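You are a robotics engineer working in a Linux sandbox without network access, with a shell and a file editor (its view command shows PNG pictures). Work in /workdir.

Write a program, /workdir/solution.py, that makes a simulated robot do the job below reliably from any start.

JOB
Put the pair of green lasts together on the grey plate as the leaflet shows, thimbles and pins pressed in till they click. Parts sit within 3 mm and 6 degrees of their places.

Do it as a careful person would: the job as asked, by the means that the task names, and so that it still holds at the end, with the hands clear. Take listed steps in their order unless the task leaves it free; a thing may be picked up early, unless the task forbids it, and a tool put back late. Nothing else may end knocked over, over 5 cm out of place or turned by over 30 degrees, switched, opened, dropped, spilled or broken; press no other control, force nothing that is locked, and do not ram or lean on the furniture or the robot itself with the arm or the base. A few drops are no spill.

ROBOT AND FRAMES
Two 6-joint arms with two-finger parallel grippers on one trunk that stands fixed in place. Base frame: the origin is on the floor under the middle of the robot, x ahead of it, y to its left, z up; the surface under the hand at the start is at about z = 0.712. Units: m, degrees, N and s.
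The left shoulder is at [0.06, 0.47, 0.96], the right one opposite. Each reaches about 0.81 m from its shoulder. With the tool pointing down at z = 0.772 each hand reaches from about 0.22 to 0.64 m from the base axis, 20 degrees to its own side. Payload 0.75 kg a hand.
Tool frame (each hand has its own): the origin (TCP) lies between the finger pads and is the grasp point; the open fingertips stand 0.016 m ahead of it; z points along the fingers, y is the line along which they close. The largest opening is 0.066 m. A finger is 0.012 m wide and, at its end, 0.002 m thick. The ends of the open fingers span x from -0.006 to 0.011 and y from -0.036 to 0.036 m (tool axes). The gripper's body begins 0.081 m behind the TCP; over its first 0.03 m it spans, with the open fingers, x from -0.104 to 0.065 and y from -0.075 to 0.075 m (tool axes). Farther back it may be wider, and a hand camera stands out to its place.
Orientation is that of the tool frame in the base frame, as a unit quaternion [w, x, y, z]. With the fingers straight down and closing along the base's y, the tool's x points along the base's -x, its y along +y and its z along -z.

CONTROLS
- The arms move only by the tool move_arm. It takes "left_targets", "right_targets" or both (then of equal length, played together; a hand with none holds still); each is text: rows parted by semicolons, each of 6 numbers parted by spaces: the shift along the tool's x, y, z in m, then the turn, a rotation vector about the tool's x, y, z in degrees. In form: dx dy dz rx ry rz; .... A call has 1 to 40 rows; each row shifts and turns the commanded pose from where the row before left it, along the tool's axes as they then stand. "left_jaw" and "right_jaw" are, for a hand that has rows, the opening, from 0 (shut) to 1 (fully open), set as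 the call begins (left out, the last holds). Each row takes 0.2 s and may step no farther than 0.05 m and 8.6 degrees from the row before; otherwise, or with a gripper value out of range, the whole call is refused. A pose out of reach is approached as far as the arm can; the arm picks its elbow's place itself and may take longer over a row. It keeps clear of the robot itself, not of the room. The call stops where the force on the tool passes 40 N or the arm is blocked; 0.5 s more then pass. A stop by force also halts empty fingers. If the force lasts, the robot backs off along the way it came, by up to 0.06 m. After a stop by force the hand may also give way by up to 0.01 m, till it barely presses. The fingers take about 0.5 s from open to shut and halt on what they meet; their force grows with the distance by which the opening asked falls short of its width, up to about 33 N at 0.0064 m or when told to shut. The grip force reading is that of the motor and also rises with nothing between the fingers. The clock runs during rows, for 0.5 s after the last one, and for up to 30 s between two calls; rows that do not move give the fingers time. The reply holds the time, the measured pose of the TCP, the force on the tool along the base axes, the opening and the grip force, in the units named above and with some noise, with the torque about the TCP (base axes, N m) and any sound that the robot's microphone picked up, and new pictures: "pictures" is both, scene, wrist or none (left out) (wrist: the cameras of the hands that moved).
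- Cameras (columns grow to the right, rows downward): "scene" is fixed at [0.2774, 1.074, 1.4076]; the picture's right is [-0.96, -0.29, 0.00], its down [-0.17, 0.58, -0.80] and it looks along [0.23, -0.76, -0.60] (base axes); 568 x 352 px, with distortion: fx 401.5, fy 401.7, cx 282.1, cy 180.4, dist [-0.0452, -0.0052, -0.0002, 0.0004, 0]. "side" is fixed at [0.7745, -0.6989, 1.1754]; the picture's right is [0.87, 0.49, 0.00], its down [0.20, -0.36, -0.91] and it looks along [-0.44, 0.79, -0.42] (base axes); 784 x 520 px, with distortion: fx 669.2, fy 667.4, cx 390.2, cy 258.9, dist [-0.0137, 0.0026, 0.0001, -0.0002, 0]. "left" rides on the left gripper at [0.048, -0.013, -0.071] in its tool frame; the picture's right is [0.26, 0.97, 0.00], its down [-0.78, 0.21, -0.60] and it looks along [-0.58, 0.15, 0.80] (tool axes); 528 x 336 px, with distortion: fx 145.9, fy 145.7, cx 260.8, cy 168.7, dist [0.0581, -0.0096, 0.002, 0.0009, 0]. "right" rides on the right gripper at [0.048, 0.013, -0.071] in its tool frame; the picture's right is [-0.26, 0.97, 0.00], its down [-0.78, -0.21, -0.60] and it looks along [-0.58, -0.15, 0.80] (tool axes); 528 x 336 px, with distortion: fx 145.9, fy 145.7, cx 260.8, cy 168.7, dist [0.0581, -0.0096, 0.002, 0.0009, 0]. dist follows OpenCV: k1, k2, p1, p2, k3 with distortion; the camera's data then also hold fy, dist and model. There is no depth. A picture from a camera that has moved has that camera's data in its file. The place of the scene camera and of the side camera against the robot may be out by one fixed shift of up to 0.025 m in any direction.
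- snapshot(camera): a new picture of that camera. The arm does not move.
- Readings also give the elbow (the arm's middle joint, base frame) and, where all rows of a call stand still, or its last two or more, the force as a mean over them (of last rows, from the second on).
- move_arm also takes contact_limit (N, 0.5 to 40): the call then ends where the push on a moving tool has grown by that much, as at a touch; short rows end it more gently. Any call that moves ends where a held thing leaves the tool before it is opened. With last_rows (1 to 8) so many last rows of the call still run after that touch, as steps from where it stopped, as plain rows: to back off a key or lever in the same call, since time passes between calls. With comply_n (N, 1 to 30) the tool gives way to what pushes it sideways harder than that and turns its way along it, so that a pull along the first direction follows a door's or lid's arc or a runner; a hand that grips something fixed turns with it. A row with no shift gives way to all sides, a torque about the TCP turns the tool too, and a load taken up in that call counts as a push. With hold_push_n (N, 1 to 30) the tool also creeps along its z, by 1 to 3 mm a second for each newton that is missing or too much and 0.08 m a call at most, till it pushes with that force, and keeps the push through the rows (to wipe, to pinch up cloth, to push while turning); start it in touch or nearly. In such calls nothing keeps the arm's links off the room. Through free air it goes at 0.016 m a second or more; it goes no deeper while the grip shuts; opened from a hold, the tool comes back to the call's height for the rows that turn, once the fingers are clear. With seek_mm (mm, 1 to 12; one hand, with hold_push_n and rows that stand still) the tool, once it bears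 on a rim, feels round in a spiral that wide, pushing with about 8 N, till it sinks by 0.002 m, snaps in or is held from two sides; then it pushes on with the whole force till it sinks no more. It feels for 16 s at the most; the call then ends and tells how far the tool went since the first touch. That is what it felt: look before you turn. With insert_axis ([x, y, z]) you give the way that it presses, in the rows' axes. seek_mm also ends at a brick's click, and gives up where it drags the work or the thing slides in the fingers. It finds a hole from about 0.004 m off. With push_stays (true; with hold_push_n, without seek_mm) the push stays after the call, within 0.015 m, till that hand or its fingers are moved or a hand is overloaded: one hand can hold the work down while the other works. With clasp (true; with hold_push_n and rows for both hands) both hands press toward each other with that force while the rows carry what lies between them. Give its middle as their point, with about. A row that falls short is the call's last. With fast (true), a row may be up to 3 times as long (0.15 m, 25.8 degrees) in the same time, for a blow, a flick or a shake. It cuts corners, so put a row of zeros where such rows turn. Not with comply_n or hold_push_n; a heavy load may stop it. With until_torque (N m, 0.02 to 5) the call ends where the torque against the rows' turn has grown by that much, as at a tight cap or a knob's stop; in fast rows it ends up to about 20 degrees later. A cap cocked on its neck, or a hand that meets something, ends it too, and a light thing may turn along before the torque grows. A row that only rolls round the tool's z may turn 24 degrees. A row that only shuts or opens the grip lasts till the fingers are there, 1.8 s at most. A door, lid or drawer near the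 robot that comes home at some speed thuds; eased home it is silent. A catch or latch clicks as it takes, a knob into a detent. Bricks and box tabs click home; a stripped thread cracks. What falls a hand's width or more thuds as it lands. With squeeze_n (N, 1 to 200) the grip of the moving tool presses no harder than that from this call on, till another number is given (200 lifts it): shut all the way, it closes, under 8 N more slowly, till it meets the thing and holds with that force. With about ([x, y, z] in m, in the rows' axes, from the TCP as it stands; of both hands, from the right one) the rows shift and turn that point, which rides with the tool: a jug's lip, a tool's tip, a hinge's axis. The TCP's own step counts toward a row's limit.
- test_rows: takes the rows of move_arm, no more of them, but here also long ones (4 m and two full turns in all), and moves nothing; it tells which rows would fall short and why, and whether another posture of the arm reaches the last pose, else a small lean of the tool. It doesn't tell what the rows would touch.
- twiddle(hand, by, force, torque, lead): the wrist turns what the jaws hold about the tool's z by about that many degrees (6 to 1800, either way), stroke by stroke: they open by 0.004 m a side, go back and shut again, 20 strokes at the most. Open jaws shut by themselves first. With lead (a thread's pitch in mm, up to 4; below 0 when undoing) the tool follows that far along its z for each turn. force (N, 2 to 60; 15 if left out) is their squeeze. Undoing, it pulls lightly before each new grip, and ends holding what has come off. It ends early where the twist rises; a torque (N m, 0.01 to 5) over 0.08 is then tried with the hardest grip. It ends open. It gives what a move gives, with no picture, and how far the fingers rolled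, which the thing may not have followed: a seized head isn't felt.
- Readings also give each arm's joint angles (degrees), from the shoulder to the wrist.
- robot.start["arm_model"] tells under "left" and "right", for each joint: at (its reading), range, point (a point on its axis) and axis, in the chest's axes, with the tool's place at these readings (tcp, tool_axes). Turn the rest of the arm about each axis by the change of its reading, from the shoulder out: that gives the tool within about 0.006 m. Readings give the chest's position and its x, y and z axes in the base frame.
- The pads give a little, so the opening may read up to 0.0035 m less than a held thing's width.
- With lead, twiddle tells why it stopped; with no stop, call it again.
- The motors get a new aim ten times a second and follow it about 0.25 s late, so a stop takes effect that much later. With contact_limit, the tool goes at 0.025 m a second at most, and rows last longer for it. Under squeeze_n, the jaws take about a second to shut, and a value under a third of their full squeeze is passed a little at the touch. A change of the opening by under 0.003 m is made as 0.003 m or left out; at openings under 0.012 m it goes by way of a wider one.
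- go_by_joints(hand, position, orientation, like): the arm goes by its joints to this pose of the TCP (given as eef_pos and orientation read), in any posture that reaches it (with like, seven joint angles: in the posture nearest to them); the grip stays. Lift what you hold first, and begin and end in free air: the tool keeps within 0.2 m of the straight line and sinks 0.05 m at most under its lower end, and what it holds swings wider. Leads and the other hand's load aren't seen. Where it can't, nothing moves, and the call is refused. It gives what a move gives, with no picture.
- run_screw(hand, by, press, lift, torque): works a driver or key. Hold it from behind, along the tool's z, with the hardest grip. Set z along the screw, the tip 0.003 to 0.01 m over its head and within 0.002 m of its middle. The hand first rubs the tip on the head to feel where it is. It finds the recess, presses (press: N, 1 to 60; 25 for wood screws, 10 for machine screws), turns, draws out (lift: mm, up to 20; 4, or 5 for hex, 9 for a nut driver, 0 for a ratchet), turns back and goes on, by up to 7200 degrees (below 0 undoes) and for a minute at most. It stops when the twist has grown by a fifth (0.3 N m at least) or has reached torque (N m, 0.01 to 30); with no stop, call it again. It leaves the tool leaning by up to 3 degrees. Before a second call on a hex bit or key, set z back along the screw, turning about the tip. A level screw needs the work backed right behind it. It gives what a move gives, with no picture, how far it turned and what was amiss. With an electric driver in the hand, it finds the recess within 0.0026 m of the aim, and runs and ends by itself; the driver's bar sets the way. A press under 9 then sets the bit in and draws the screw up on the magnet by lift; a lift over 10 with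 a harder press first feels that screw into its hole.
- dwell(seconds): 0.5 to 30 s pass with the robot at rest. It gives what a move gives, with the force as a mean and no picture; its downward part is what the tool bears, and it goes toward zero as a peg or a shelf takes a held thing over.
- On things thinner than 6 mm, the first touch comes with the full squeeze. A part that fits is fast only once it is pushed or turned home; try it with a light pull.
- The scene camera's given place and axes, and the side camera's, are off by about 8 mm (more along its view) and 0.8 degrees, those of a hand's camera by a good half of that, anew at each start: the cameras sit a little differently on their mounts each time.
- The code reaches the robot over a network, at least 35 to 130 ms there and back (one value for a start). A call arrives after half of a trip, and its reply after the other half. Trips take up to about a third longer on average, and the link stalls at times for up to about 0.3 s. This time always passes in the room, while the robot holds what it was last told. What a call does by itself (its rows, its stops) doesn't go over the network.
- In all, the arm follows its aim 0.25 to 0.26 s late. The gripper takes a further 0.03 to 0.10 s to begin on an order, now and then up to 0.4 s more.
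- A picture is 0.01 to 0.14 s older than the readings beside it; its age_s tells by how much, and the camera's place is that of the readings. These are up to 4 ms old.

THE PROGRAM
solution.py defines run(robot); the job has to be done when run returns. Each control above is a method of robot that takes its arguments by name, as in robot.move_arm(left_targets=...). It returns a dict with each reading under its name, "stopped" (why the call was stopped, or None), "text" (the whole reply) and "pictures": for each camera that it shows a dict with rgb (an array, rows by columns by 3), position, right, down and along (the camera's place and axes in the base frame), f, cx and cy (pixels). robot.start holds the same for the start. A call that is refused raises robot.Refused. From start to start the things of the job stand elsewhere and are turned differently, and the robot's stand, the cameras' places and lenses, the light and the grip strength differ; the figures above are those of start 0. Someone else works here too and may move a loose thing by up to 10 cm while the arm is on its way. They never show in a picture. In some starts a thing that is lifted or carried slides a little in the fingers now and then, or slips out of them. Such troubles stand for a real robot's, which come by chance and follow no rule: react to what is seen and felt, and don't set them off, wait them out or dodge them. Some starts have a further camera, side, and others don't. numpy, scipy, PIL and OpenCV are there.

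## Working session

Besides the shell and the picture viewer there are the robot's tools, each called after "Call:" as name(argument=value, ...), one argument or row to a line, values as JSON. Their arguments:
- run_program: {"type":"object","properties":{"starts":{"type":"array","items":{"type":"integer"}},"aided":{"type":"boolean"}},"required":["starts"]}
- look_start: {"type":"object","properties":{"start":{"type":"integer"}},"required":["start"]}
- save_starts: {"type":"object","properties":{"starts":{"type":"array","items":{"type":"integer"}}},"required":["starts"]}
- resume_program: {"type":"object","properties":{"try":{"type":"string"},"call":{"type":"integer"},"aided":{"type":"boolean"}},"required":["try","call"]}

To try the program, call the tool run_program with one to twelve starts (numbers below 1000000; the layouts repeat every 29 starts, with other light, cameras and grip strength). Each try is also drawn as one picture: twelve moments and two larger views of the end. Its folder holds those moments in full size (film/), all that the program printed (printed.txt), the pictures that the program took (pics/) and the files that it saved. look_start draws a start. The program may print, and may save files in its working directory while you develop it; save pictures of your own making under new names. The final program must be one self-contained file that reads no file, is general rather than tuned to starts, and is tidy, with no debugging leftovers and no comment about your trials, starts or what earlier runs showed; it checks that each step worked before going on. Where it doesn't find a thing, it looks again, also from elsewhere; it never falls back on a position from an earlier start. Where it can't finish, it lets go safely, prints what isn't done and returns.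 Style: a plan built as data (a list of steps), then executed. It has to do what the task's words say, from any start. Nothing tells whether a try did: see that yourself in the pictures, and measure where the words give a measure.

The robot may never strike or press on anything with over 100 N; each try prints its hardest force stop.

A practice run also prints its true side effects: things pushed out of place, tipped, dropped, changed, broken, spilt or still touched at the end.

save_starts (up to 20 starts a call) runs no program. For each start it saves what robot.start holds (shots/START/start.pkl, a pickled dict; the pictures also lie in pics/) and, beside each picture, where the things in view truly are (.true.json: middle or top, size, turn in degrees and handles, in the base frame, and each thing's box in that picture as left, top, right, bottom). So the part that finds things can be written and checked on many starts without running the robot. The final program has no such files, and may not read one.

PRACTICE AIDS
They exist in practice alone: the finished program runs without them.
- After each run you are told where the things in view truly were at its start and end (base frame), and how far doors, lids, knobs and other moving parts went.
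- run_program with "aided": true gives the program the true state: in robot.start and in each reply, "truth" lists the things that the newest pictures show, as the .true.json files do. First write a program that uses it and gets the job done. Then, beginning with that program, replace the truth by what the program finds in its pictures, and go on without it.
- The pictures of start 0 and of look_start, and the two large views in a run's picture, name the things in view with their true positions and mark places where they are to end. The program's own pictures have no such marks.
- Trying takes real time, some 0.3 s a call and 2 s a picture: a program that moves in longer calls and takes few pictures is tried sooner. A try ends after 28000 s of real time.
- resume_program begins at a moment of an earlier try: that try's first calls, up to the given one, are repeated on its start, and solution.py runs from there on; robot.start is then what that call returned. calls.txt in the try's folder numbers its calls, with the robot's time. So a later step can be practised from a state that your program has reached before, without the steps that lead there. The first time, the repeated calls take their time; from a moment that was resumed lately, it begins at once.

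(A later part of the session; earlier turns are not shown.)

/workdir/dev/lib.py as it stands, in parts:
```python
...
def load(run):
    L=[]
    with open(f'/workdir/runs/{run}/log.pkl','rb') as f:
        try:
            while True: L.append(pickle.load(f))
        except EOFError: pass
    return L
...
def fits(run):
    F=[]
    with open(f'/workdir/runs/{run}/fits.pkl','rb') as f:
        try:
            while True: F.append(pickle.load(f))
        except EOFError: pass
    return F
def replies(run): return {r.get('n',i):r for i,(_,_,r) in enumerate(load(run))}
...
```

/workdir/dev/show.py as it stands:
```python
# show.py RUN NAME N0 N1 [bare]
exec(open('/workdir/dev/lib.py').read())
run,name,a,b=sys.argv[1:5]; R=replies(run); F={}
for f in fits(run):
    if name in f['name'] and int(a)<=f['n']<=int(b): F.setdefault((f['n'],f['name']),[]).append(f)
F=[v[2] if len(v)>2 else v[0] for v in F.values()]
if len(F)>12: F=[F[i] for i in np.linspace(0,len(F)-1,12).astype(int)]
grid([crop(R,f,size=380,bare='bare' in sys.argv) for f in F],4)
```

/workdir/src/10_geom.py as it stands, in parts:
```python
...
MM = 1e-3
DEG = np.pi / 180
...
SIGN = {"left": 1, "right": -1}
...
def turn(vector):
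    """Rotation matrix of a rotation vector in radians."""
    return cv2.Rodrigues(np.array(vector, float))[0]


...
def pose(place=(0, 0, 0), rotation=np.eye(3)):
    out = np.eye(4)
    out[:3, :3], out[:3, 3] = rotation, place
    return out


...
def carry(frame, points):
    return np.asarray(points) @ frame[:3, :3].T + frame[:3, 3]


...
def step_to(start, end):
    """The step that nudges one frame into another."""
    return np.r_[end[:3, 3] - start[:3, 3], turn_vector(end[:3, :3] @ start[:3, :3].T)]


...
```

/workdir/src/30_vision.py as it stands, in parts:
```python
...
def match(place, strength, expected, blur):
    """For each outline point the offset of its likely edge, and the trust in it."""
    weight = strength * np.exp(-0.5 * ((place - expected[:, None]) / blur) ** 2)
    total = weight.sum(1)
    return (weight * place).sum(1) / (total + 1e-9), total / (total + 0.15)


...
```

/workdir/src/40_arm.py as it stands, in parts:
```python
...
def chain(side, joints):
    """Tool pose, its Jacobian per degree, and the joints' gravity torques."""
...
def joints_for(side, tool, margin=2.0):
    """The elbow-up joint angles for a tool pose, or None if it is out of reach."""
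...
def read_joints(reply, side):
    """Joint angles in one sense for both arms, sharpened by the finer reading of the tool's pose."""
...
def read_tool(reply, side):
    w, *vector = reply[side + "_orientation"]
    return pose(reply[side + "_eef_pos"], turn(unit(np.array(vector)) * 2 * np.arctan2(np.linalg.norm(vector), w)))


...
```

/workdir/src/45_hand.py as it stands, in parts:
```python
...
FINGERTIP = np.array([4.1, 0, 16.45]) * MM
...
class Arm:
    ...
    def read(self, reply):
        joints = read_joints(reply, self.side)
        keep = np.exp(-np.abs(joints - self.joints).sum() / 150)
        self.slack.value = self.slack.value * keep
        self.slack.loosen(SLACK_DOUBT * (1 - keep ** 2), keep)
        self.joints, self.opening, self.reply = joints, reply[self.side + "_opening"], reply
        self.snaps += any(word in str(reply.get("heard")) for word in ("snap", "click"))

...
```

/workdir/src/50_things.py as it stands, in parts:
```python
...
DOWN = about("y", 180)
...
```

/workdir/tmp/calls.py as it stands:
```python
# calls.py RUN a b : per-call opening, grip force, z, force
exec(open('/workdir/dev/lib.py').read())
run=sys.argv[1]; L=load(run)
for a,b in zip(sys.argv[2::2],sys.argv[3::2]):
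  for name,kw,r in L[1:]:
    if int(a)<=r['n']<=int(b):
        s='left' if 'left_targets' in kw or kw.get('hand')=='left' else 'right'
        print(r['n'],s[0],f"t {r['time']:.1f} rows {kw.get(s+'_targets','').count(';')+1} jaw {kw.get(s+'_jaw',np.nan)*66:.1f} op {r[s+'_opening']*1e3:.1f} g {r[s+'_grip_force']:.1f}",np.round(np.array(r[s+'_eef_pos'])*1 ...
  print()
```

```bash
cd /workdir; python3 dev/show.py 017_start72 "left pin" 740 786; python3 tmp/calls.py 017_start72 753 784
```

```text
753 r t 1429.3 rows 1 jaw nan op 11.5 g 24.5 [ 383.8 -273.3  820.3] [-2 -1 -5] P  
754 r t 1437.2 rows 35 jaw nan op 11.5 g 25.2 [388.1  70.5 873.7] [ -6 -12   0]   
755 r t 1438.1 rows 1 jaw nan op 11.5 g 24.8 [388.1  70.5 873.7] [ -8 -12  -1] P  
756 r t 1439.9 rows 4 jaw nan op 11.5 g 25.2 [389.2  61.6 874.3] [ -7 -12  -1]   
757 r t 1441.0 rows 2 jaw nan op 11.5 g 24.7 [388.8  64.7 873. ] [ -7 -13  -1]   
758 r t 1442.0 rows 2 jaw nan op 11.5 g 25.0 [389.7  66.3 874. ] [-10 -14  -1]   
759 r t 1443.4 rows 4 jaw nan op 11.5 g 25.3 [391.7  67.9 865.5] [ -8 -14  -1]   
760 r t 1444.3 rows 1 jaw nan op 11.5 g 25.3 [391.8  67.9 865.5] [ -9 -13  -1] P  
761 r t 1445.9 rows 3 jaw nan op 11.5 g 24.8 [392.1  68.  857.9] [ 8 15  0]   
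762 r t 1446.7 rows 1 jaw nan op 11.5 g 25.1 [391.8  67.5 857.6] [ 9 14 -1] P  
763 r t 1447.9 rows 1 jaw nan op 11.5 g 25.4 [391.8  67.5 858.3] [10 16 -1]   
764 r t 1448.9 rows 2 jaw nan op 11.5 g 24.7 [391.   66.  849.7] [ 6 12  9]   
765 r t 1450.0 rows 2 jaw nan op 11.5 g 25.3 [391.6  66.7 858. ] [-2 -4 -4]   
766 r t 1451.0 rows 2 jaw nan op 11.5 g 24.9 [390.3  65.1 852.3] [3 6 1]   
767 r t 1452.0 rows 2 jaw nan op 11.5 g 25.4 [391.8  69.3 859.9] [-2 -4 -4]   
768 r t 1453.0 rows 2 jaw nan op 11.5 g 24.8 [390.7  68.6 853.2] [0 1 1]   
769 r t 1454.1 rows 2 jaw nan op 11.5 g 25.3 [390.8  68.7 849.3] [ 4  9 10]   
770 r t 1455.1 rows 2 jaw nan op 11.5 g 24.9 [390.9  68.9 849.2] [-4 -6  6]   
771 r t 1456.1 rows 2 jaw nan op 11.5 g 25.0 [392.2  70.5 848.5] [ 6 12 13]   
772 r t 1457.0 rows 1 jaw nan op 11.5 g 25.1 [392.   70.3 848.5] [ -6 -11   5]   
773 r t 1457.8 rows 1 jaw nan op 11.5 g 25.0 [392.2  70.3 848.4] [ -7 -10   7]   
774 r t 1458.7 rows 1 jaw nan op 11.5 g 24.8 [392.7  71.  848.2] [ -7 -10   8]   
775 r t 1459.5 rows 1 jaw nan op 11.5 g 24.8 [392.6  71.4 848.2] [ 1  0 10]   
776 r t 1460.3 rows 1 jaw nan op 11.5 g 25.2 [393.3  72.3 847.7] [-5 -7  7]   
777 r t 1461.2 rows 1 jaw nan op 11.5 g 25.5 [393.7  72.7 847.5] [ -6 -10  10]   
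778 r t 1462.2 rows 2 jaw nan op 11.5 g 25.0 [394.1  73.9 846.7] [-4 -6 11]   
779 r t 1463.1 rows 1 jaw nan op 11.5 g 24.9 [394.5  75.2 846. ] [ 7 14 15]   
780 r t 1463.9 rows 1 jaw nan op 11.5 g 24.9 [394.6  75.7 845.7] [-6 -8 11]   
781 r t 1465.0 rows 2 jaw nan op 11.5 g 25.2 [395.   75.7 845.5] [ 0  3 13]   
782 r t 1466.0 rows 2 jaw nan op 11.5 g 24.8 [395.2  76.  845.2] [ 2  4 13]   
783 r t 1466.8 rows 1 jaw nan op 11.5 g 25.4 [395.1  76.  845.1] [-3 -3 12]   
784 r t 1467.7 rows 1 jaw nan op 11.8 g 24.3 [394.9  71.6 827. ] [-1  0  0]   
```

View /workdir/tmp/g.png

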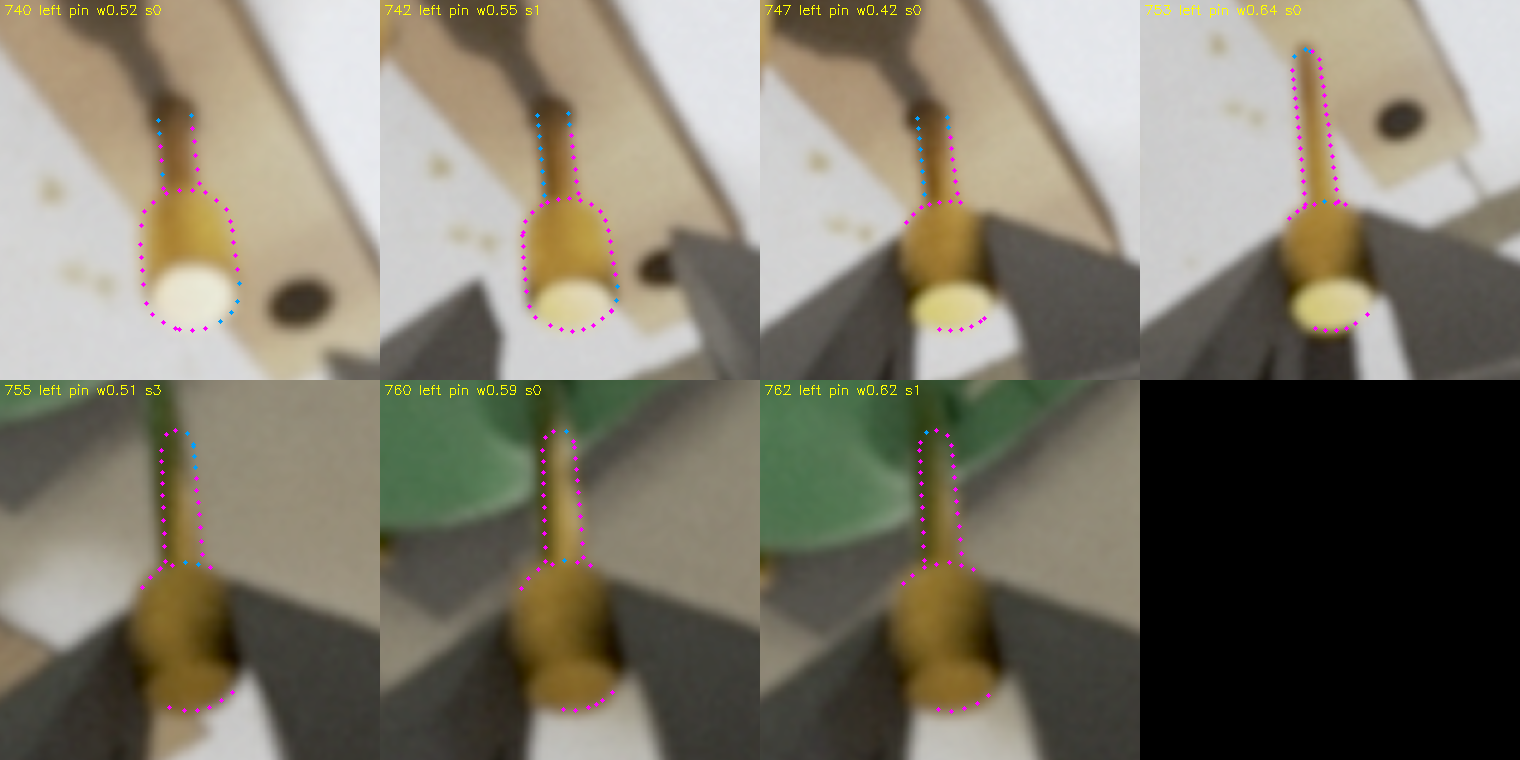

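```bash
cd /workdir; cat tmp/aims.py; python3 tmp/aims.py 017_start72 - 754 772
```

```text
exec(open('/workdir/dev/lib.py').read())
def aims(run,state=None):
    """yields n, side, aim joints, joints, reply"""
    L=load(run); aim={}
    if state:
        st=pickle.load(open(state,'rb')); aim={s:chain(s,a['aim'])[0] for s,a in st['arms'].items()}
    out={}
    for i,(nm,kw,r) in enumerate(L[1:],1):
        if nm=='go_by_joints': s=kw['hand']; aim[s]=pose(kw['position'],DOWN)
        else:
            s='left' if 'left_targets' in kw else 'right'
            for row in kw[s+'_targets'].split(';'):
                v=np.array(row.split(),float); aim[s]=aim[s]@pose(v[:3],turn(v[3:]*DEG))
            if r['stopped']: aim[s]=read_tool(r,s)
        out[r.get('n',i)]=(s,joints_for(s,aim[s],-5),read_joints(r,s),r)
    return out
if __name__=='__main__':
    A=aims(sys.argv[1],sys.argv[2] if sys.argv[2]!='-' else None)
    for a,b in zip(sys.argv[3::2],sys.argv[4::2]):
        last=None
        for n in range(int(a),int(b)+1):
            s,aim,j,r=A[n]; T=chain(s,j)[0]; Ta=chain(s,aim)[0]
            tip=lambda T:carry(T,FINGERTIP)/MM
            print(n,s[0],'lead',aim-j,'dq',(j-last) if last is not None else j.round(0),'tip',tip(T).round(1),'aim-tip',(tip(Ta)-tip(T)).round(1),'F',r[s+'_ft_force']); last=j
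        print()
754 r lead [ 0.15 -0.83  0.21  0.33 -0.65  0.1 ] dq [59. 48. 53. -1. 57. -8.] tip [390.1  71.9 856.9] aim-tip [-0.9  3.8  8.7] F [-6.4, -12.1, -0.4]
755 r lead [ 0.15 -0.85  0.26  0.33 -0.68  0.1 ] dq [ 0.    0.03 -0.06  0.    0.03 -0.  ] tip [390.2  72.  857. ] aim-tip [-1.   3.7  8.6] F [-7.5, -12.3, -1.1]
756 r lead [-0.11 -0.6  -0.3   0.27  0.07  0.01] dq [-0.23  3.48 -8.02 -0.79 10.49  0.41] tip [390.5  61.5 857.4] aim-tip [1.3 1.6 8.3] F [-6.8, -12.2, -1.1]
757 r lead [ 0.06 -0.32 -0.89  0.47  0.45 -0.11] dq [ 0.2   2.45 -4.69 -0.03  3.6   0.09] tip [389.8  64.1 856.1] aim-tip [-0.7  3.3  8.5] F [-7.3, -13.3, -1.2]
758 r lead [-0.17 -0.97  0.47  0.34 -0.45 -0.12] dq [-0.05  2.09 -4.38  0.22  3.23 -0.21] tip [390.6  65.6 857.1] aim-tip [1.3 0.9 8.1] F [-9.6, -14.0, -0.7]
759 r lead [-0.16 -1.06  0.86  0.4  -0.68  0.03] dq [-0.04  3.89 -6.2  -0.1   3.77 -0.09] tip [392.5  66.9 848.6] aim-tip [0.9 1.  7. ] F [-8.3, -13.9, -1.4]
760 r lead [-0.16 -1.1   0.92  0.42 -0.73 -0.09] dq [-0.    0.03 -0.06 -0.02  0.05  0.12] tip [392.6  66.8 848.6] aim-tip [0.9 1.1 7.1] F [-9.0, -13.1, -1.1]
761 r lead [-0.19 -3.53  1.39  0.57 -0.74 -0.36] dq [ 0.01 -0.14  1.75 -0.1  -1.73 -0.06] tip [392.8  66.9 841. ] aim-tip [ 2.   3.4 31.2] F [8.3, 14.8, -0.4]
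762 r lead [-0.19 -3.35  1.    0.57 -0.6  -0.36] dq [-0.   -0.18  0.39  0.   -0.14  0.  ] tip [392.5  66.4 840.7] aim-tip [ 2.3  3.9 31.4] F [9.0, 14.5, -0.6]
763 r lead [-0.18 -3.23  0.9   0.6  -0.63 -0.21] dq [-0.01 -0.11  0.08  0.02 -0.01 -0.49] tip [392.5  66.3 841.4] aim-tip [ 2.3  4.2 30.7] F [9.9, 15.7, -0.8]
764 r lead [-0.08 -0.33 -0.68  0.35  0.68 -0.01] dq [-0.11 -0.02  1.62  0.3  -1.27 -0.18] tip [391.7  64.9 832.8] aim-tip [0.1 0.9 7.1] F [6.2, 11.6, 9.2]
765 r lead [ 0.21 -3.44  0.5   0.14 -0.48  0.13] dq [ 0.01 -0.09 -1.37 -0.08  1.25 -0.01] tip [392.3  65.6 841.1] aim-tip [ 0.7  6.6 35.3] F [-1.8, -3.8, -3.9]
766 r lead [ 0.15 -0.37 -0.29  0.36 -0.15  0.09] dq [ 0.09  0.07  0.89 -0.23 -0.4   0.12] tip [391.1  63.9 835.4] aim-tip [-1.3  3.7  5.9] F [3.1, 5.5, 1.3]
767 r lead [ 0.06 -3.24  0.4   0.59 -0.38 -0.  ] dq [ 0.09 -0.08 -1.12 -0.05 -0.02  0.11] tip [392.7  68.3 843. ] aim-tip [ 0.4  6.2 33.7] F [-2.1, -3.6, -3.6]
768 r lead [-0.23 -2.02  3.03  0.48 -1.5  -0.2 ] dq [-0.01  1.72 -2.27  0.23  1.71  0.18] tip [391.4  67.5 836.3] aim-tip [-0.3 -1.9  5.1] F [0.5, 0.8, 0.8]
769 r lead [-0.26 -0.78  1.94  0.52 -0.92 -0.2 ] dq [ 0.    0.32  0.07 -0.03 -0.26 -0.05] tip [391.5  67.4 832.5] aim-tip [-0.4 -2.5 -2.4] F [4.2, 9.0, 10.0]
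770 r lead [-0.29 -0.85  2.25  0.55 -1.42 -0.22] dq [ 0.01  0.4  -0.79 -0.02  0.51 -0.  ] tip [391.5  67.6 832.4] aim-tip [ 0.2 -1.8 -3. ] F [-4.1, -6.5, 6.4]
771 r lead [-0.27 -0.31  1.39  0.53 -0.27 -0.19] dq [-0.03 -0.03  0.29  0.03 -0.89 -0.06] tip [392.9  69.4 831.6] aim-tip [-1.  -3.7 -4.7] F [6.5, 12.1, 12.7]
772 r lead [-0.29 -0.15  1.12  0.52 -0.48 -0.2 ] dq [ 0.   -0.07  0.12  0.02  0.01  0.  ] tip [392.6  69.2 831.6] aim-tip [-0.1 -2.5 -4.7] F [-6.3, -10.6, 4.6]
```

```bash
cd /workdir; for s in 63 68; do echo == $s; sed -n '/== right heel/,/saved 2/p;/== right body/,/saved 4/p;/== right thimble/,/saved 8/p' runs/017_start$s/notes.txt | grep -E "down|measured|press|heard|!!!" | cut -c1-175 | head -14; done; echo == 70;  sed -n '/== left thimble/,$p' runs/017_start70/notes.txt | cut -c1-175 | head -44
```

```text
== 63
 242 down, short 1.3 r op 23.5 F [ 0 -2  8] d -0.1 0.8 -0.8 | -0.0 -0.2 0.2  T [ 353 -124  731] y1 t0 est [ 355.6 -125.1  729.4] y-0 t0
 251 measured True  r op 65.9 F [3 1 2] d 0.3 0.1 -1.0 | 1.3 -0.6 -1.6  T [ 353 -124  730] y1 t4 est [ 355.3 -124.3  729.5] y1 t1
 344 down, short 2.0 r op 52.2 F [-8 -9 14] d 0.3 -0.3 -1.5 | -0.0 -0.0 -0.1  T [ 404 -123  757] y0 t1 est [ 405.6 -123.7  757.3] y-0 t0
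 352 measured True  r op 65.9 F [-6 -6  0] d 0.7 0.0 -1.3 | 1.2 -0.8 0.0  T [ 403 -123  757] y0 t1 est [ 405.6 -123.3  757.1] y-0 t1
 454 down, short 0.0 r op 9.8 F [-3 -2  4] d -0.4 -0.4 0.8 | -0.0 -0.1 -0.1  T [ 364 -122  795] y-67 t2 est [ 366.3 -122.8  795.4] y90 t1
 457 measured True  r op 19.7 F [ 4  2 -5] d 0.1 -0.6 -1.6 | 0.0 0.5 0.0  T [ 363 -123  777] y-77 t1 est [ 365.8 -122.7  777.3] y90 t1
 464 press          r op 7.6 F [1 1 3] d 0.2 0.3 -5.1 | 0.1 -0.2 0.1  T [ 363 -123  777] y-77 t1 est [ 365.6 -123.3  777.9] y90 t1
 470 ** heard snap stopped None
 470 pressed 1      r op 7.7 F [-3 -2 15] d -0.3 -0.9 0.2 | -0.3 0.0 -0.2  T [ 363 -122  776] y-76 t1 est [ 365.6 -123.3  777.9] y90 t1 SNAP
== 68
 203 down, short 0.7 r op 23.4 F [-1  0  8] d 0.1 -0.3 -0.2 | -0.0 -0.1 -0.0  T [354 -73 730] y-3 t2 est [351.8 -74.9 728.8] y-0 t0
 212 measured True  r op 66.0 F [0 0 2] d -0.4 -0.7 0.6 | 1.9 -1.5 1.4  T [354 -73 728] y-2 t0 est [352.5 -74.2 728. ] y-2 t2
 244 down, short 0.3 r op 23.4 F [-3 -6  7] d -0.7 -0.0 0.2 | -0.1 0.1 -0.1  T [353 -74 729] y1 t4 est [352.6 -75.2 728.4] y-0 t0
 254 measured True  r op 66.0 F [2 2 3] d 0.4 -0.5 -0.0 | -0.9 -0.5 -1.0  T [354 -73 729] y0 t4 est [351.6 -74.8 728.6] y1 t1
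 374 down, short 1.4 r op 52.0 F [ 0  0 16] d -0.4 -0.3 -0.9 | -0.0 0.0 -0.1  T [403 -73 756] y0 t1 est [402.6 -74.5 756.8] y-0 t0
 382 measured True  r op 66.0 F [-6 -7  0] d 0.7 -0.5 -1.2 | -0.2 -0.9 0.2  T [403 -73 756] y0 t1 est [402.1 -74.6 757.1] y-0 t1
 473 down, short 0.0 r op 10.1 F [-5 -4  3] d 1.2 0.3 0.9 | 0.1 -0.1 0.0  T [361 -73 794] y-36 t1 est [360.4 -74.7 794.7] y140 t0
 476 measured True  r op 19.2 F [ 7  5 -4] d 0.9 0.3 -1.1 | -0.2 0.2 0.0  T [362 -74 777] y-42 t1 est [360.4 -74.8 776.4] y140 t0
 485 press          r op 6.5 F [ 5  7 -2] d 0.3 0.0 -4.3 | 0.0 0.1 -0.1  T [362 -74 777] y-42 t1 est [360.6 -75.3 777.7] y140 t1
 491 ** heard snap stopped None
 491 pressed 1      r op 6.8 F [-5 -4 14] d 0.0 -0.6 0.1 | -0.4 0.1 -0.1  T [362 -73 775] y-43 t1 est [360.6 -75.3 777.7] y140 t1 SNAP
== 70
 369 == left thimble cost 2.1 seat r op 65.8 F [-6 -2  1]  T [ 319 -332  719] y119 t86 est [ 318.  -335.8  718.7] y-142 t85
 379 at grasp       r op 22.6 F [-1  0  0] d -1.1 -0.8 -1.7 | 0.9 -10.9 -1.0  T [ 318 -330  719] y110 t86 est [ 317.5 -336.   718.7] y-143 t85
 382 in hand        r op 9.6 F [0 1 0] d 0.0 -0.1 0.1 | 1.9 -9.2 -0.3  T [ 320 -333  719] y-39 t86 est [ 318.4 -336.2  718.9] y177 t85
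 383 lifted         r op 9.6 F [0 1 0] d 0.1 -0.1 0.1 | 1.9 -9.2 -0.3  T [ 320 -333  719] y-39 t86 est [ 318.5 -336.2  718.9] y178 t85
 390 hover True     r op 9.6 F [-1 -6  2] d -0.0 -1.0 -2.9 | -0.2 0.0 0.1  T [363 113 809] y163 t1 est [362.8 110.8 808.8] y0 t0
 419 down, short 14.3 r op 9.6 F [-3 -9  4] d -0.3 -0.4 -13.8 | -0.2 0.1 0.2  T [364 112 809] y163 t1 est [363.1 110.2 808.7] y0 t0
 421 hover True     r op 9.6 F [ 4 13 -5] d -2.8 -12.6 -53.6 | -3.8 1.2 0.0  T [366 124 860] y163 t3 est [365.4 121.3 859.6] y0 t4
 428 hover True     r op 9.6 F [-2 -6  3] d -1.0 -2.4 -12.4 | -1.0 0.5 0.1  T [364 114 818] y163 t0 est [363.8 112.2 818.5] y0 t1
 435 hover True     r op 9.6 F [-1 -2  1] d -1.5 -0.9 -10.8 | -0.2 0.7 0.2  T [365 113 817] y163 t1 est [364.2 110.8 816.9] y0 t0
 488 down, short 14.5 r op 9.6 F [ 2 10  0] d 0.1 -5.2 -14.0 | -0.6 0.2 -0.4  T [363 117 809] y164 t0 est [362.8 114.9 809.2] y1 t1
 490 hover True     r op 9.6 F [ 3 10 -4] d 0.5 -18.2 -65.2 | -4.9 1.5 -0.9  T [364 129 871] y165 t4 est [363.2 126.9 871.3] y1 t5
 497 hover True     r op 9.6 F [-1 -7  3] d -0.0 -4.3 -11.1 | -0.7 0.3 -0.5  T [365 116 817] y164 t0 est [364.2 114.2 817.4] y1 t1
 504 hover True     r op 9.6 F [-2 -8  1] d -1.5 -7.1 -16.4 | -1.7 0.4 -0.3  T [366 119 822] y164 t1 est [365.6 116.7 822.7] y1 t1
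 580 down, short 21.8 r op 9.6 F [ -3 -11   3] d -2.2 -5.7 -21.3 | -1.4 0.2 -0.1  T [365 118 816] y164 t1 est [365.1 115.4 816.6] y0 t1
 582 hover True     r op 9.6 F [ 3 14 -4] d -3.9 -14.9 -74.6 | -5.5 1.4 -0.0  T [366 126 881] y164 t5 est [365.3 123.5 880.9] y0 t5
 589 hover True     r op 9.6 F [ -2 -12   4] d -0.9 -7.4 -14.6 | -2.1 0.4 -0.3  T [363 119 821] y164 t1 est [362.7 116.9 821. ] y0 t2
 596 hover True     r op 9.6 F [1 3 2] d -0.4 -2.5 -7.4 | -0.6 0.3 -0.0  T [363 114 813] y164 t0 est [362.1 112.2 813.8] y0 t0
 672 down, short 14.6 r op 9.6 F [ 2 12 -1] d 0.3 -1.2 -14.1 | -0.5 0.3 0.1  T [363 113 809] y164 t1 est [362.6 111.  809.5] y0 t0
 674 hover True     r op 9.6 F [ 4 13 -5] d -0.2 -11.3 -68.0 | -5.8 1.4 -0.3  T [363 123 874] y165 t5 est [362.8 120.8 874.3] y0 t6
 681 hover True     r op 9.6 F [1 2 2] d 0.3 -2.5 -7.5 | -0.8 0.2 -0.2  T [363 116 813] y165 t1 est [362.5 113.4 813.9] y0 t1
 688 hover True     r op 9.6 F [-1 -8  3] d -1.1 -5.6 -8.5 | -1.2 0.5 -0.5  T [364 119 815] y165 t0 est [363.8 116.4 815. ] y1 t1
 717 down, short 13.5 r op 9.6 F [ 0 -2  3] d -1.1 -2.4 -13.0 | -0.3 0.3 -0.2  T [364 114 808] y165 t1 est [363.8 112.3 808.5] y0 t0
 719 hover True     r op 9.6 F [ 2 13 -4] d 1.1 -18.5 -94.4 | -8.7 2.5 -0.5  T [362 127 900] y165 t8 est [361.1 124.9 900.8] y0 t9
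 726 hover True     r op 9.6 F [-1 -3  0] d -2.8 -10.6 -24.6 | -3.6 0.7 -0.0  T [366 121 831] y165 t3 est [365.7 118.5 831.1] y0 t3
 733 hover True     r op 9.6 F [-1 -5  3] d -1.9 -0.4 -9.5 | -1.1 0.2 0.6  T [365 111 816] y164 t1 est [364.9 108.9 816. ] y-0 t1
 809 down, short 19.3 r op 9.6 F [ 1  5 -1] d -1.2 0.6 -18.8 | -1.6 -0.1 0.7  T [364 111 814] y164 t1 est [364.2 109.  814.3] y-0 t2
!!!! the left thimble does not go in
 822 ** heard None stopped stopped in row 4 (right hand): the force on the tool passed its limit at 48 N (the readings are from after the stop); the commanded pose is now the 
 830 == left thimble cost 4.0 seat r op 65.6 F [2 1 3]  T [ 309 -302  719] y-49 t86 est [ 307.3 -304.6  718.2] y116 t92
 839 ** heard None stopped stopped in row 3 (right hand): the force on the tool passed its limit at 48 N (the readings are from after the stop); the commanded pose is now the 
!!!! the right arm was stopped: stopped in row 3 (right hand): the force on the tool passed its limit at 48 N (the readings are from after the stop); the commanded pose is now
 847 == left thimble cost 4.0 seat r op 65.6 F [2 1 2]  T [ 309 -302  719] y-49 t86 est [ 307.2 -304.5  718.1] y116 t92
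 856 ** heard None stopped stopped in row 3 (right hand): the force on the tool passed its limit at 50 N (the readings are from after the stop); the commanded pose is now the 
!!!! the right arm was stopped: stopped in row 3 (right hand): the force on the tool passed its limit at 50 N (the readings are from after the stop); the commanded pose is now
 864 == left thimble cost 4.1 seat r op 66.0 F [1 2 4]  T [ 309 -302  719] y-49 t86 est [ 307.3 -304.5  718.1] y117 t92
 873 ** heard None stopped stopped in row 3 (right hand): the force on the tool passed its limit at 51 N (the readings are from after the stop); the commanded pose is now the 
!!!! the right arm was stopped: stopped in row 3 (right hand): the force on the tool passed its limit at 51 N (the readings are from after the stop); the commanded pose is now
 881 == left thimble cost 4.1 seat r op 66.0 F [1 1 3]  T [ 309 -302  719] y-49 t86 est [ 307.5 -304.3  718.1] y117 t92
 890 ** heard None stopped stopped in row 3 (right hand): the force on the tool passed its limit at 61 N (the readings are from after the stop); the commanded pose is now the 
!!!! the right arm was stopped: stopped in row 3 (right hand): the force on the tool passed its limit at 61 N (the readings are from after the stop); the commanded pose is now
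 898 == left thimble cost 4.1 seat r op 66.0 F [2 1 3]  T [ 309 -302  719] y-49 t86 est [ 307.5 -304.3  718.1] y117 t92
 907 ** heard None stopped stopped in row 3 (right hand): the force on the tool passed its limit at 66 N (the readings are from after the stop); the commanded pose is now the 
!!!! the right arm was stopped: stopped in row 3 (right hand): the force on the tool passed its limit at 66 N (the readings are from after the stop); the commanded pose is now
 915 == left thimble cost 4.1 seat r op 66.0 F [2 1 3]  T [ 309 -302  719] y-49 t86 est [ 307.7 -304.2  718.1] y117 t91
```

```bash
cd /workdir; python3 tmp/aims.py 017_start70 - 375 384 388 397 419 422 834 839| cut -c1-200
```

```text
Traceback (most recent call last):
  File "/workdir/tmp/aims.py", line 22, in <module>
    s,aim,j,r=A[n]; T=chain(s,j)[0]; Ta=chain(s,aim)[0]
                                        ~~~~~^^^^^^^
  File "/workdir/src/40_arm.py", line 21, in chain
    rotation = rotation @ about(axis, joints[k])
                                      ~~~~~~^^^
TypeError: 'NoneType' object is not subscriptable
```

```bash
cd /workdir; cat > tmp/aims.py <<'E'
exec(open('/workdir/dev/lib.py').read())
def aims(run,state=None):
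    """n -> side, aim pose, joints, reply"""
    L=load(run); aim={}
    if state:
        st=pickle.load(open(state,'rb')); aim={s:chain(s,a['aim'])[0] for s,a in st['arms'].items()}
    out={}
    for i,(nm,kw,r) in enumerate(L[1:],1):
        if nm=='go_by_joints': s=kw['hand']; aim[s]=pose(kw['position'],DOWN)
        else:
            s='left' if 'left_targets' in kw else 'right'
            for row in kw[s+'_targets'].split(';'):
                v=np.array(row.split(),float); aim[s]=aim[s]@pose(v[:3],turn(v[3:]*DEG))
            if r['stopped']: aim[s]=read_tool(r,s)
        out[r.get('n',i)]=(s,aim[s],read_joints(r,s),r)
    return out
def solve(s,T,j):
    j=j.copy()
    for _ in range(30):
        P,J,_=chain(s,j); j+=np.clip(np.linalg.solve(J.T@J+1e-9*np.eye(6),J.T@step_to(P,T)),-3,3)
    return j
if __name__=='__main__':
    np.set_printoptions(precision=1)
    A=aims(sys.argv[1],sys.argv[2] if sys.argv[2]!='-' else None)
    for a,b in zip(sys.argv[3::2],sys.argv[4::2]):
        last=None
        for n in range(int(a),int(b)+1):
            s,Ta,j,r=A[n]; T=chain(s,j)[0]; aim=solve(s,Ta,j)
            tip=lambda T:carry(T,FINGERTIP)/MM
            print(n,s[0],'lead',aim-j,'q',j,'tip',tip(T).round(1),'aim-tip',(tip(Ta)-tip(T)).round(1),'F',np.round(r[s+'_ft_force']).astype(int), 'short' if 'short' in r['text'] else ''); last=j
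        print()
E
python3 tmp/aims.py 017_start70 - 375 384 388 397 419 422 834 839| cut -c1-200
```

```text
375 r lead [ 0.3  0.2 -0.6  0.6  0.1 -0.6] q [ 27.   21.4 143.8 -57.6  -0.   48.7] tip [ 320.8 -337.7  717.3] aim-tip [3.3 3.1 0.3] F [-3 -3  2] 
376 r lead [ 0.3  0.1 -0.5  1.5  0.2 -1.1] q [ 27.4  21.6 143.4 -56.3   0.6  50.1] tip [ 322.  -336.9  716.8] aim-tip [2.8 2.5 0.7] F [-3 -3  2] 
377 r lead [-0.1  0.   0.4 -0.8 -0.3  0.1] q [ 28.   21.6 143.5 -57.1   1.3  48.8] tip [ 320.2 -337.2  716.4] aim-tip [-2.4 -1.2 -0.7] F [0 0 0] 
378 r lead [-0.5 -1.6  0.4 -2.1 -0.7  1.8] q [ 27.9  20.9 143.5 -56.5   1.2  48.1] tip [ 322.9 -335.7  720.1] aim-tip [4.5 1.8 7.8] F [ 5  3 -5] 
379 r lead [-0.4  0.1  0.5 -2.1 -0.5  1.9] q [ 27.5  21.5 143.5 -56.2   0.7  47.9] tip [ 322.1 -336.6  717.4] aim-tip [-2.8 -1.9 -1.3] F [-1  0  0] 
380 r lead [-0.4 -0.1  0.4 -1.9 -0.5  1.8] q [ 27.5  21.7 143.5 -56.4   0.7  48. ] tip [ 321.4 -336.9  716.5] aim-tip [-2.1 -1.6 -0.4] F [0 0 0] 
381 r lead [-0.3 -0.1  0.5 -2.1 -0.3  1.8] q [ 27.4  21.7 143.5 -56.3   0.5  48. ] tip [ 321.7 -336.8  716.6] aim-tip [-2.4 -1.7 -0.5] F [0 1 0] 
382 r lead [-0.3 -0.1  0.5 -2.1 -0.3  1.8] q [ 27.4  21.7 143.5 -56.3   0.5  48. ] tip [ 321.7 -336.8  716.6] aim-tip [-2.4 -1.7 -0.5] F [0 1 0] 
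383 r lead [-0.3 -0.1  0.5 -2.1 -0.3  1.8] q [ 27.4  21.7 143.5 -56.3   0.5  48. ] tip [ 321.7 -336.8  716.6] aim-tip [-2.4 -1.7 -0.5] F [0 1 0] 
384 r lead [ 0.3 -0.2 -0.7 -0.4  0.  -0.3] q [ 63.8  39.   81.4 -53.3  52.9 -55.1] tip [431.  -35.6 851.5] aim-tip [0.1 5.8 7. ] F [-5 -8  2] 

388 r lead [ 0.2 -0.5 -0.3 -0.5 -0.3  0.6] q [ 78.8  66.1  53.2 -79.2  64.5 -64.6] tip [370.5 104.2 806.7] aim-tip [-1.   5.1  8.5] F [ -2 -11   4] 
389 r lead [ 0.1 -0.3 -0.2 -0.6  0.1  0.8] q [ 78.8  67.1  52.2 -79.4  64.8 -64.1] tip [371.3 104.3 801.9] aim-tip [-0.4  2.8  6.8] F [ -2 -10   4] 
390 r lead [ 0.1 -0.4 -0.2 -0.6  0.1  0.6] q [ 78.8  67.2  52.2 -79.4  64.8 -63.9] tip [371.3 104.4 801.8] aim-tip [-0.5  2.7  6.9] F [-1 -6  2] 
391 r lead [ 0.1 -0.2  0.6 -0.2  0.   0.3] q [ 78.8  67.2  52.2 -79.7  64.4 -63.7] tip [371.3 106.1 802.1] aim-tip [-1.4 -0.8 -0.8] F [1 8 1] 
392 r lead [ 0.1 -0.1  0.7  0.2  0.1  0.2] q [ 78.8  67.2  52.2 -79.5  64.8 -63.6] tip [371.6 104.5 802.1] aim-tip [-1.8 -2.7 -3.5] F [ 1 -3  3] 
393 r lead [ 0.1 -0.1  0.8  0.2 -0.4 -0.3] q [ 78.8  67.2  52.2 -79.5  64.8 -63.6] tip [371.7 104.2 802.1] aim-tip [-2.3 -1.3 -4.9] F [ 1 -2  3] 
394 r lead [ 0.1 -0.   0.8  0.2 -0.4 -0.3] q [ 78.8  67.2  52.2 -79.5  64.8 -63.6] tip [371.7 104.2 802.1] aim-tip [-2.3 -1.1 -5.4] F [ 0 -3  3] 
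395 r lead [ 0.1 -0.   0.8  0.2 -0.5 -0.3] q [ 78.8  67.2  52.2 -79.5  64.8 -63.6] tip [371.7 104.2 802.1] aim-tip [-2.3 -1.1 -5.6] F [ 0 -2  2] 
396 r lead [ 0.1 -0.   0.8  0.2 -0.5 -0.3] q [ 78.8  67.2  52.2 -79.5  64.8 -63.6] tip [371.7 104.2 802.1] aim-tip [-2.3 -1.  -5.7] F [-1 -3  4] 
397 r lead [ 0.1 -0.1  0.7  0.  -0.5  0.1] q [ 78.8  67.2  52.2 -79.4  64.9 -64. ] tip [371.6 103.8 801.7] aim-tip [-2.1 -0.3 -4.5] F [-1 -4  3] 

419 r lead [-0.   2.4  2.   0.2 -0.9  1. ] q [ 78.8  67.2  52.2 -79.4  64.9 -63.8] tip [371.6 103.8 801.7] aim-tip [ -3.9 -12.9 -39.2] F [-3 -9  4] 
420 r lead [-0.  -0.7  1.9  0.4 -0.8  0.6] q [ 78.8  63.   51.3 -79.3  65.1 -65.2] tip [374.2 115.5 852.7] aim-tip [-1.9 -3.3 -6.3] F [ 2 13 -4] 
421 r lead [-0.  -0.7  1.9  0.4 -0.7  0.6] q [ 78.8  63.   51.3 -79.3  65.1 -65.2] tip [374.2 115.6 852.6] aim-tip [-1.8 -3.3 -6.2] F [ 4 13 -5] 
422 r lead [-0.   2.3  1.   0.7 -0.7  0.3] q [ 78.8  64.1  53.4 -79.5  65.  -63.6] tip [372.6 106.9 828.8] aim-tip [ -3.   -8.3 -33.9] F [-2 -6  3] 

834 r lead [-0.2  0.6 -0.8 -1.  -0.6  0.4] q [ 38.5   7.3 147.7 -36.2  12.2  44.2] tip [ 292.2 -318.8  769.7] aim-tip [5.5 3.8 0. ] F [-4 -3  2] 
835 r lead [-0.  -1.2 -0.7  0.2 -0.3 -0.3] q [ 38.3   1.9 147.4 -33.8  12.8  46.7] tip [ 305.4 -308.9  796.9] aim-tip [7.6 6.8 9.6] F [ 2 -2 -4] 
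836 r lead [ 0.3  0.1 -0.7 -0.1  0.   0.3] q [ 38.8   7.7 147.1 -35.8  11.6  44.2] tip [ 294.9 -312.9  770. ] aim-tip [3.7 4.7 2. ] F [-3 -4  3] 
837 r lead [ 0.1  0.   0.3 -3.5  0.3  3.5] q [  39.4   20.   149.8 -107.     8.8  119. ] tip [ 276.9 -331.9  716.8] aim-tip [-0.7 -0.3 -0.2] F [ 0 -1  1] 
838 r lead [ 0.1  0.   0.3 -3.5  0.3  3.5] q [  39.4   20.   149.8 -107.     8.8  119. ] tip [ 276.9 -331.9  716.8] aim-tip [-0.7 -0.3 -0.2] F [ 0 -1  2] 
839 r lead [ 0.  -0.  -0.   0.4  0.  -0.3] q [  39.5   20.6  149.8 -108.     9.   120.4] tip [ 275.9 -332.8  714.5] aim-tip [0.1 0.  0.1] F [0 2 5] 
```

```bash
cd /workdir; python3 - <<'E'
exec(open('/workdir/dev/lib.py').read())
R=replies('017_start70')
for n in (419,839): print(R[n]['text'][:1500]); print()
print(R[0]['arm_model']['right'])
import re,collections
C=collections.Counter()
for run in sorted(glob.glob('runs/017*')):
    for n,r in replies(run[5:]).items():
        for l in r.get('text','').split('\n'):
            k=re.sub(r'[-\d.]+','#',l)[:140]
            if not re.match(r'(left|right)_|time|chest',k): C[k]+=1
for k,v in C.most_common(20): print(v,k)
E
```

```text
time: 777.8
left_eef_pos: [0.2701, 0.3605, 0.9997]
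left_orientation: [0.0, -0.002, 1.0, 0.003]
left_ft_force: [-0.7, -0.1, 0.9]
left_wrist_torque: [-0.01, -0.13, -0.01]
left_opening: 0.0658
left_grip_force: 0.1
left_joint angles: [27.7, -21.8, 0.0, 123.6, -0.2, 78.4, 27.9]
left_elbow: [0.0099, 0.496, 1.2609]
right_eef_pos: [0.3548, 0.1019, 0.8037]
right_orientation: [-0.046, 0.822, 0.03, 0.566]
right_ft_force: [-2.8, -9.3, 4.3]
right_wrist_torque: [0.02, 0.0, -0.02]
right_opening: 0.0096
right_grip_force: 33.2
right_joint angles: [78.8, 67.2, 0.0, 52.2, -79.4, 64.9, -63.8]
right_elbow: [0.1179, -0.176, 1.021]
right joints allow a turn about the tool's z of: [240.0, -110.0]
the right wrist leant on something, up to 5 N
chest position: [-0.0, -0.0002, 0.9599]
chest axes: [[1.0, 0.0, 0.0], [0.0, 1.0, 0.0], [0.0, 0.0, 1.0]]

time: 1192.9
left_eef_pos: [0.2697, 0.3607, 0.9992]
left_orientation: [-0.001, -0.002, 1.0, 0.003]
left_ft_force: [-0.5, -0.5, -1.0]
left_wrist_torque: [0.0, -0.15, -0.02]
left_opening: 0.0658
left_grip_force: 0.0
left_joint angles: [27.7, -21.8, 0.0, 123.7, -0.2, 78.4, 27.9]
left_elbow: [0.0099, 0.496, 1.2609]
right_eef_pos: [0.2752, -0.3313, 0.7314]
right_orientation: [0.13, -0.226, 0.965, -0.02]
right_ft_force: [0.0, 2.5, 5.2]
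right_wrist_torque: [0.04, -0.02, -0.04]
right_opening: 0.0226
right_grip_force: 1.0
right_joint angles: [39.5, 20.6, 0.0, 149.8, -108.0, 9.0, 120.4]
right_elbow: [0.1851, -0.3669, 1.2201]
right joints allow a turn about the tool's z of: [60.0, -40.0]
chest position: [-0.0001, -0.0001, 0.9599]
chest axes: [[1.0, 0.0, 0.0001], [0.0, 1.0, -0.0002], [-0.0001, 0.0002, 1.0]]
stops so far: 2, the hardest at 48 N
stopped in row 3 (right hand): the force on the tool passed its limit at 48 N (the readings are from after the stop); the commanded pose is now the measured one

{'at': [52.7, 21.09, 0.0, 74.76, 0.03, 85.03, 52.64], 'range': [[-175.0, 175.0], [-104.0, 70.0], [0.0, 0.0], [2.0, 178.0], [-175.0, 175.0], [-105.0, 126.0], [-175.0, 175.0]], 'point': [[0.06, -0.47, -0.0481], [0.06, -0.47, 0.0], [0.06, -0.47, 0.0], [0.1591, -0.3399, 0.2585], [0.2796, -0.1817, 0.2381], [0.3399, -0.1025, 0.2279], [0.3389, -0.1038, 0.1232]], 'axis': [[0.0, 0.0, 1.0], [-0.7955, 0.6059, 0.0], [0.0, 0.0, 0.0], [-0.7955, 0.6059, 0.0], [0.6028, 0.7914, -0.1018], [-0.7955, 0.606, 0.0005], [-0.0096, -0.0118, -0.9999]], 'slides': [False, False, False, False, False, False, False], 'tcp': [0.3381, -0.1049, 0.0282], 'tool_axes': [[-1.0, -0.0003, 0.0088], [-0.0004, 0.9999, -0.0118], [-0.0088, -0.0118, -0.9999]]}
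5376 right joints allow a turn about the tool's z of: [#, #]
4009 left joints allow a turn about the tool's z of: [#, #]
286 stops so far: #, the hardest at # N
87 the right wrist leant on something, up to # N
27 heard: snap
10 stopped in row # (left hand): the held thing left the tool; the commanded pose is now the measured one
9 stopped in row # (right hand): the force on the tool passed its limit at # N (the readings are from after the stop); the commanded pose is n
2 stopped in row # (right hand): the held thing left the tool; the commanded pose is now the measured one
1 stopped in row # (left hand): the force on the tool passed its limit at # N (the readings are from after the stop); the commanded pose is no
1 right hand out of reach, approached as far as the arm can: row # (row #: the arm can't take that pose from this posture; short by # m and # 
1 right hand out of reach, approached as far as the arm can: row # (row #: the arm would meet the robot's body; short by # m and # degrees)
```

```bash
cd /workdir; cat > tmp/leant.py <<'E'
exec(open('/workdir/dev/lib.py').read())
import re
np.set_printoptions(precision=0)
for run in sorted(sum((glob.glob(f'/workdir/runs/{p}*/log.pkl') for p in sys.argv[1:]),[])):
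    run=run.split('/')[-2]; last=-99
    for n,r in replies(run).items():
        for l in r.get('text','').split('\n'):
            if 'leant' in l or 'out of reach' in l or (not re.match(r'(left|right)(_| joints)|time|chest|stops so|heard|stopped|picture',l) and l.strip()):
                s='left' if 'left' in l else 'right'
                j=read_joints(r,s); T=chain(s,j)[0]
                if n-last>30 or 'leant' not in l: print(run,n,l[:200],'q',j,'wrist',(T[:3,3]-0.2*T[:3,2])/MM,'z',(T[:3,2]*100)); last=n
E
python3 tmp/leant.py 0 2>&1 | tail -32 | cut -c1-330
```

```text
Traceback (most recent call last):
  File "/workdir/tmp/leant.py", line 6, in <module>
    for n,r in replies(run).items():
               ~~~~~~~^^^^^
  File "<string>", line 83, in replies
ValueError: too many values to unpack (expected 3)
```

```bash
cd /workdir; ls runs/017_start70/film; python3 -c "
import cv2,glob
f=sorted(glob.glob('runs/017_start70/film/*'))
a=cv2.imread(f[7]);b=cv2.imread(f[8]);print(a.shape)
cv2.imwrite('tmp/g.png',cv2.hconcat([a,b]))"
```

```text
00_0s.png
01_48s.png
02_109s.png
03_156s.png
04_249s.png
05_343s.png
06_532s.png
07_733s.png
08_902s.png
09_1052s.png
10_1303s.png
11_1517s.png
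(400, 640, 3)
```

View /workdir/tmp/g.png

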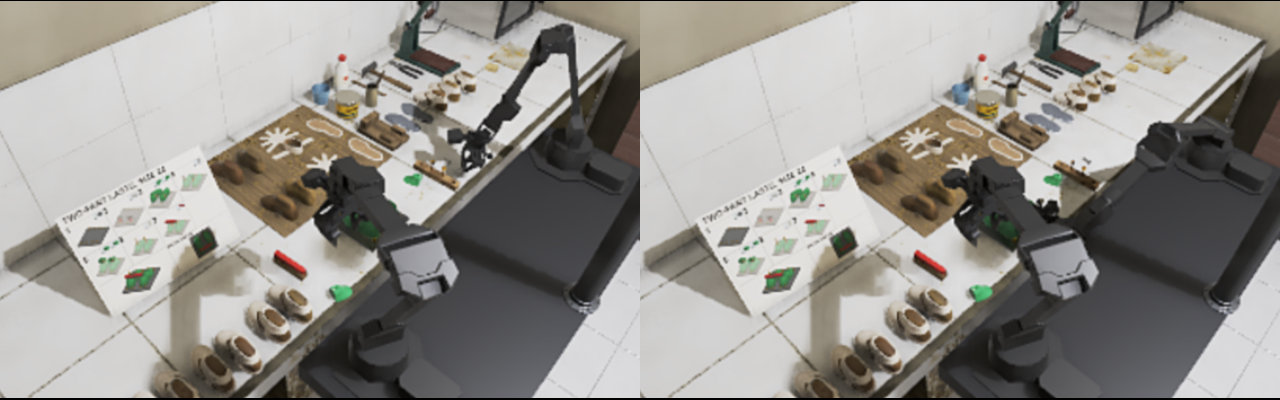

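```bash
cd /workdir; python3 tmp/leant.py 01[0-8] 2>&1 | tail -22 | cut -c1-330; cat > tmp/wr.py <<'E'
exec(open('/workdir/dev/lib.py').read())
out=[]
for run in sorted(glob.glob('/workdir/runs/017*/log.pkl')):
    run=run.split('/')[-2]; best=None
    for n,r in replies(run).items():
        for s in SIGN:
            T=read_tool(r,s); w=(T[:3,3]-0.2*T[:3,2])/MM
            d=np.hypot(max(w[0]-175,0),max(w[2]-833,0))
            if best is None or d<best[0]: best=(round(d),n,s,w.round())
    print(run,best)
E
python3 tmp/wr.py
```

```text
Traceback (most recent call last):
  File "/workdir/tmp/leant.py", line 6, in <module>
    for n,r in replies(run).items():
               ~~~~~~~^^^^^
  File "<string>", line 83, in replies
ValueError: too many values to unpack (expected 3)
017_start58 (186, 232, 'right', array([333.,  -6., 931.]))
017_start60 (94, 425, 'right', array([249.,  61., 891.]))
017_start62 (135, 111, 'right', array([ 266., -109.,  933.]))
017_start63 (132, 74, 'right', array([265.,  46., 930.]))
017_start64 (90, 282, 'right', array([ 216., -348.,  913.]))
017_start66 (116, 309, 'right', array([241., -12., 928.]))
017_start67 (111, 366, 'right', array([253., -61., 912.]))
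017_start68 (172, 186, 'right', array([ 316., -165.,  932.]))
017_start69 (151, 503, 'right', array([ 314., -119.,  892.]))
017_start70 (41, 699, 'right', array([170.,  82., 874.]))
017_start72 (145, 57, 'left', array([222., 266., 970.]))
017_start73 (120, 348, 'right', array([ 262., -164.,  916.]))
```

```bash
cd /workdir; python3 tmp/leant.py 013 014 015 016 017 2>&1 | tail -22 | cut -c1-330; grep -l "leant" runs/*/printed.txt runs/*/calls.txt 2>/dev/null | head; grep -n "STAND" -r dev/*.py tmp/*.py | head -5
```

```text
017_start66 535 right hand out of reach, approached as far as the arm can: row 1 (row 1: the arm can't take that pose from this posture; short by 0.0 m and 3.0 degrees) q [  60.   60.   47.  -10.   68. -116.] wrist [347.  30. 973.] z [ 19.   0. -98.]
017_start70 391 the right wrist leant on something, up to 8 N q [ 79.  67.  52. -80.  64. -64.] wrist [169.  80. 875.] z [ 93.  12. -35.]
017_start70 476 the right wrist leant on something, up to 9 N q [ 79.  67.  52. -79.  65. -64.] wrist [169.  81. 874.] z [ 93.  11. -35.]
017_start70 482 right hand out of reach, approached as far as the arm can: row 1 (row 1: the arm would meet the robot's body; short by 0.004 m and 1.0 degrees) q [ 79.  68.  51. -79.  64. -64.] wrist [169.  83. 875.] z [ 93.  12. -35.]
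017_start70 559 the right wrist leant on something, up to 10 N q [ 79.  67.  53. -79.  64. -64.] wrist [170.  79. 874.] z [ 93.  11. -36.]
017_start70 610 the right wrist leant on something, up to 8 N q [ 79.  67.  52. -79.  65. -64.] wrist [168.  80. 875.] z [ 93.  11. -36.]
017_start70 660 the right wrist leant on something, up to 10 N q [ 79.  67.  52. -79.  65. -64.] wrist [168.  80. 875.] z [ 93.  11. -36.]
017_start70 695 the right wrist leant on something, up to 6 N q [ 79.  68.  51. -79.  65. -65.] wrist [170.  82. 874.] z [ 93.  10. -36.]
```

```bash
cd /workdir; python3 - <<'E'
exec(open('/workdir/dev/lib.py').read())
run='017_start70'; R=replies(run); seen=set()
for f in fits(run):
    if f['name']=='left thimble' and (360<=f['n']<=383 or 826<=f['n']<=840) and f['n'] not in seen:
        seen.add(f['n']); T=read_tool(R[f['n']],'right')
        print(f['n'],'tip est',carry(f['tool'],FINGERTIP)/MM,'read',carry(T,FINGERTIP)/MM,'thimble',f['frame'][:3,3]/MM,'x',f['frame'][:3,0],'w %.2f'%f['worth'],'q',read_joints(R[f['n']],'right').round(), 'est q',joints_for('right',f['tool'],-8).round())
E
python3 dev/show.py 017_start70 "left thimble" 826 840
```

```text
371 tip est [ 318.11 -334.76  806.83] read [ 320.55 -336.22  806.67] thimble [ 316.09 -335.65  718.63] x [-0.06 -0.04 -1.  ] w 0.72 q [ 32.  -1. 150. -45.   9.  39.] est q [ 33.  -2. 151. -47.   9.  37.]
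372 tip est [ 319.12 -335.05  807.46] read [ 320.55 -336.22  806.67] thimble [ 317.28 -335.98  719.16] x [-0.06 -0.04 -1.  ] w 0.73 q [ 32.  -1. 150. -45.   9.  39.] est q [ 33.  -2. 151. -47.   9.  37.]
373 tip est [ 319.1  -335.12  807.5 ] read [ 320.55 -336.22  806.67] thimble [ 317.31 -336.03  719.15] x [-0.06 -0.04 -1.  ] w 0.72 q [ 32.  -1. 150. -45.   9.  39.] est q [ 33.  -2. 151. -47.   9.  37.]
382 tip est [ 318.93 -335.29  717.43] read [ 321.73 -336.75  716.56] thimble [ 318.05 -335.86  720.09] x [-0.11  0.01 -0.99] w 0.68 q [ 27.  22. 143. -56.   1.  48.] est q [ 28.  21. 144. -59.   1.  46.]
383 tip est [ 318.83 -335.91  716.83] read [ 321.73 -336.75  716.56] thimble [ 317.89 -336.5   719.59] x [-0.11  0.01 -0.99] w 0.69 q [ 27.  22. 143. -56.   1.  48.] est q [ 28.  21. 144. -59.   1.  46.]
833 tip est [ 292.92 -313.46  795.45] read [ 295.03 -313.78  795.17] thimble [ 306.93 -305.58  717.72] x [-0.2   0.36 -0.91] w 0.67 q [ 39.   1. 149. -35.  13.  46.] est q [ 40.   1. 149. -37.  13.  44.]
838 tip est [ 274.13 -329.8   717.5 ] read [ 276.9  -331.9   716.82] thimble [ 308.72 -304.18  717.14] x [-0.21  0.36 -0.91] w 0.64 q [  39.   20.  150. -107.    9.  119.] est q [  40.   20.  150. -109.    9.  117.]
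```

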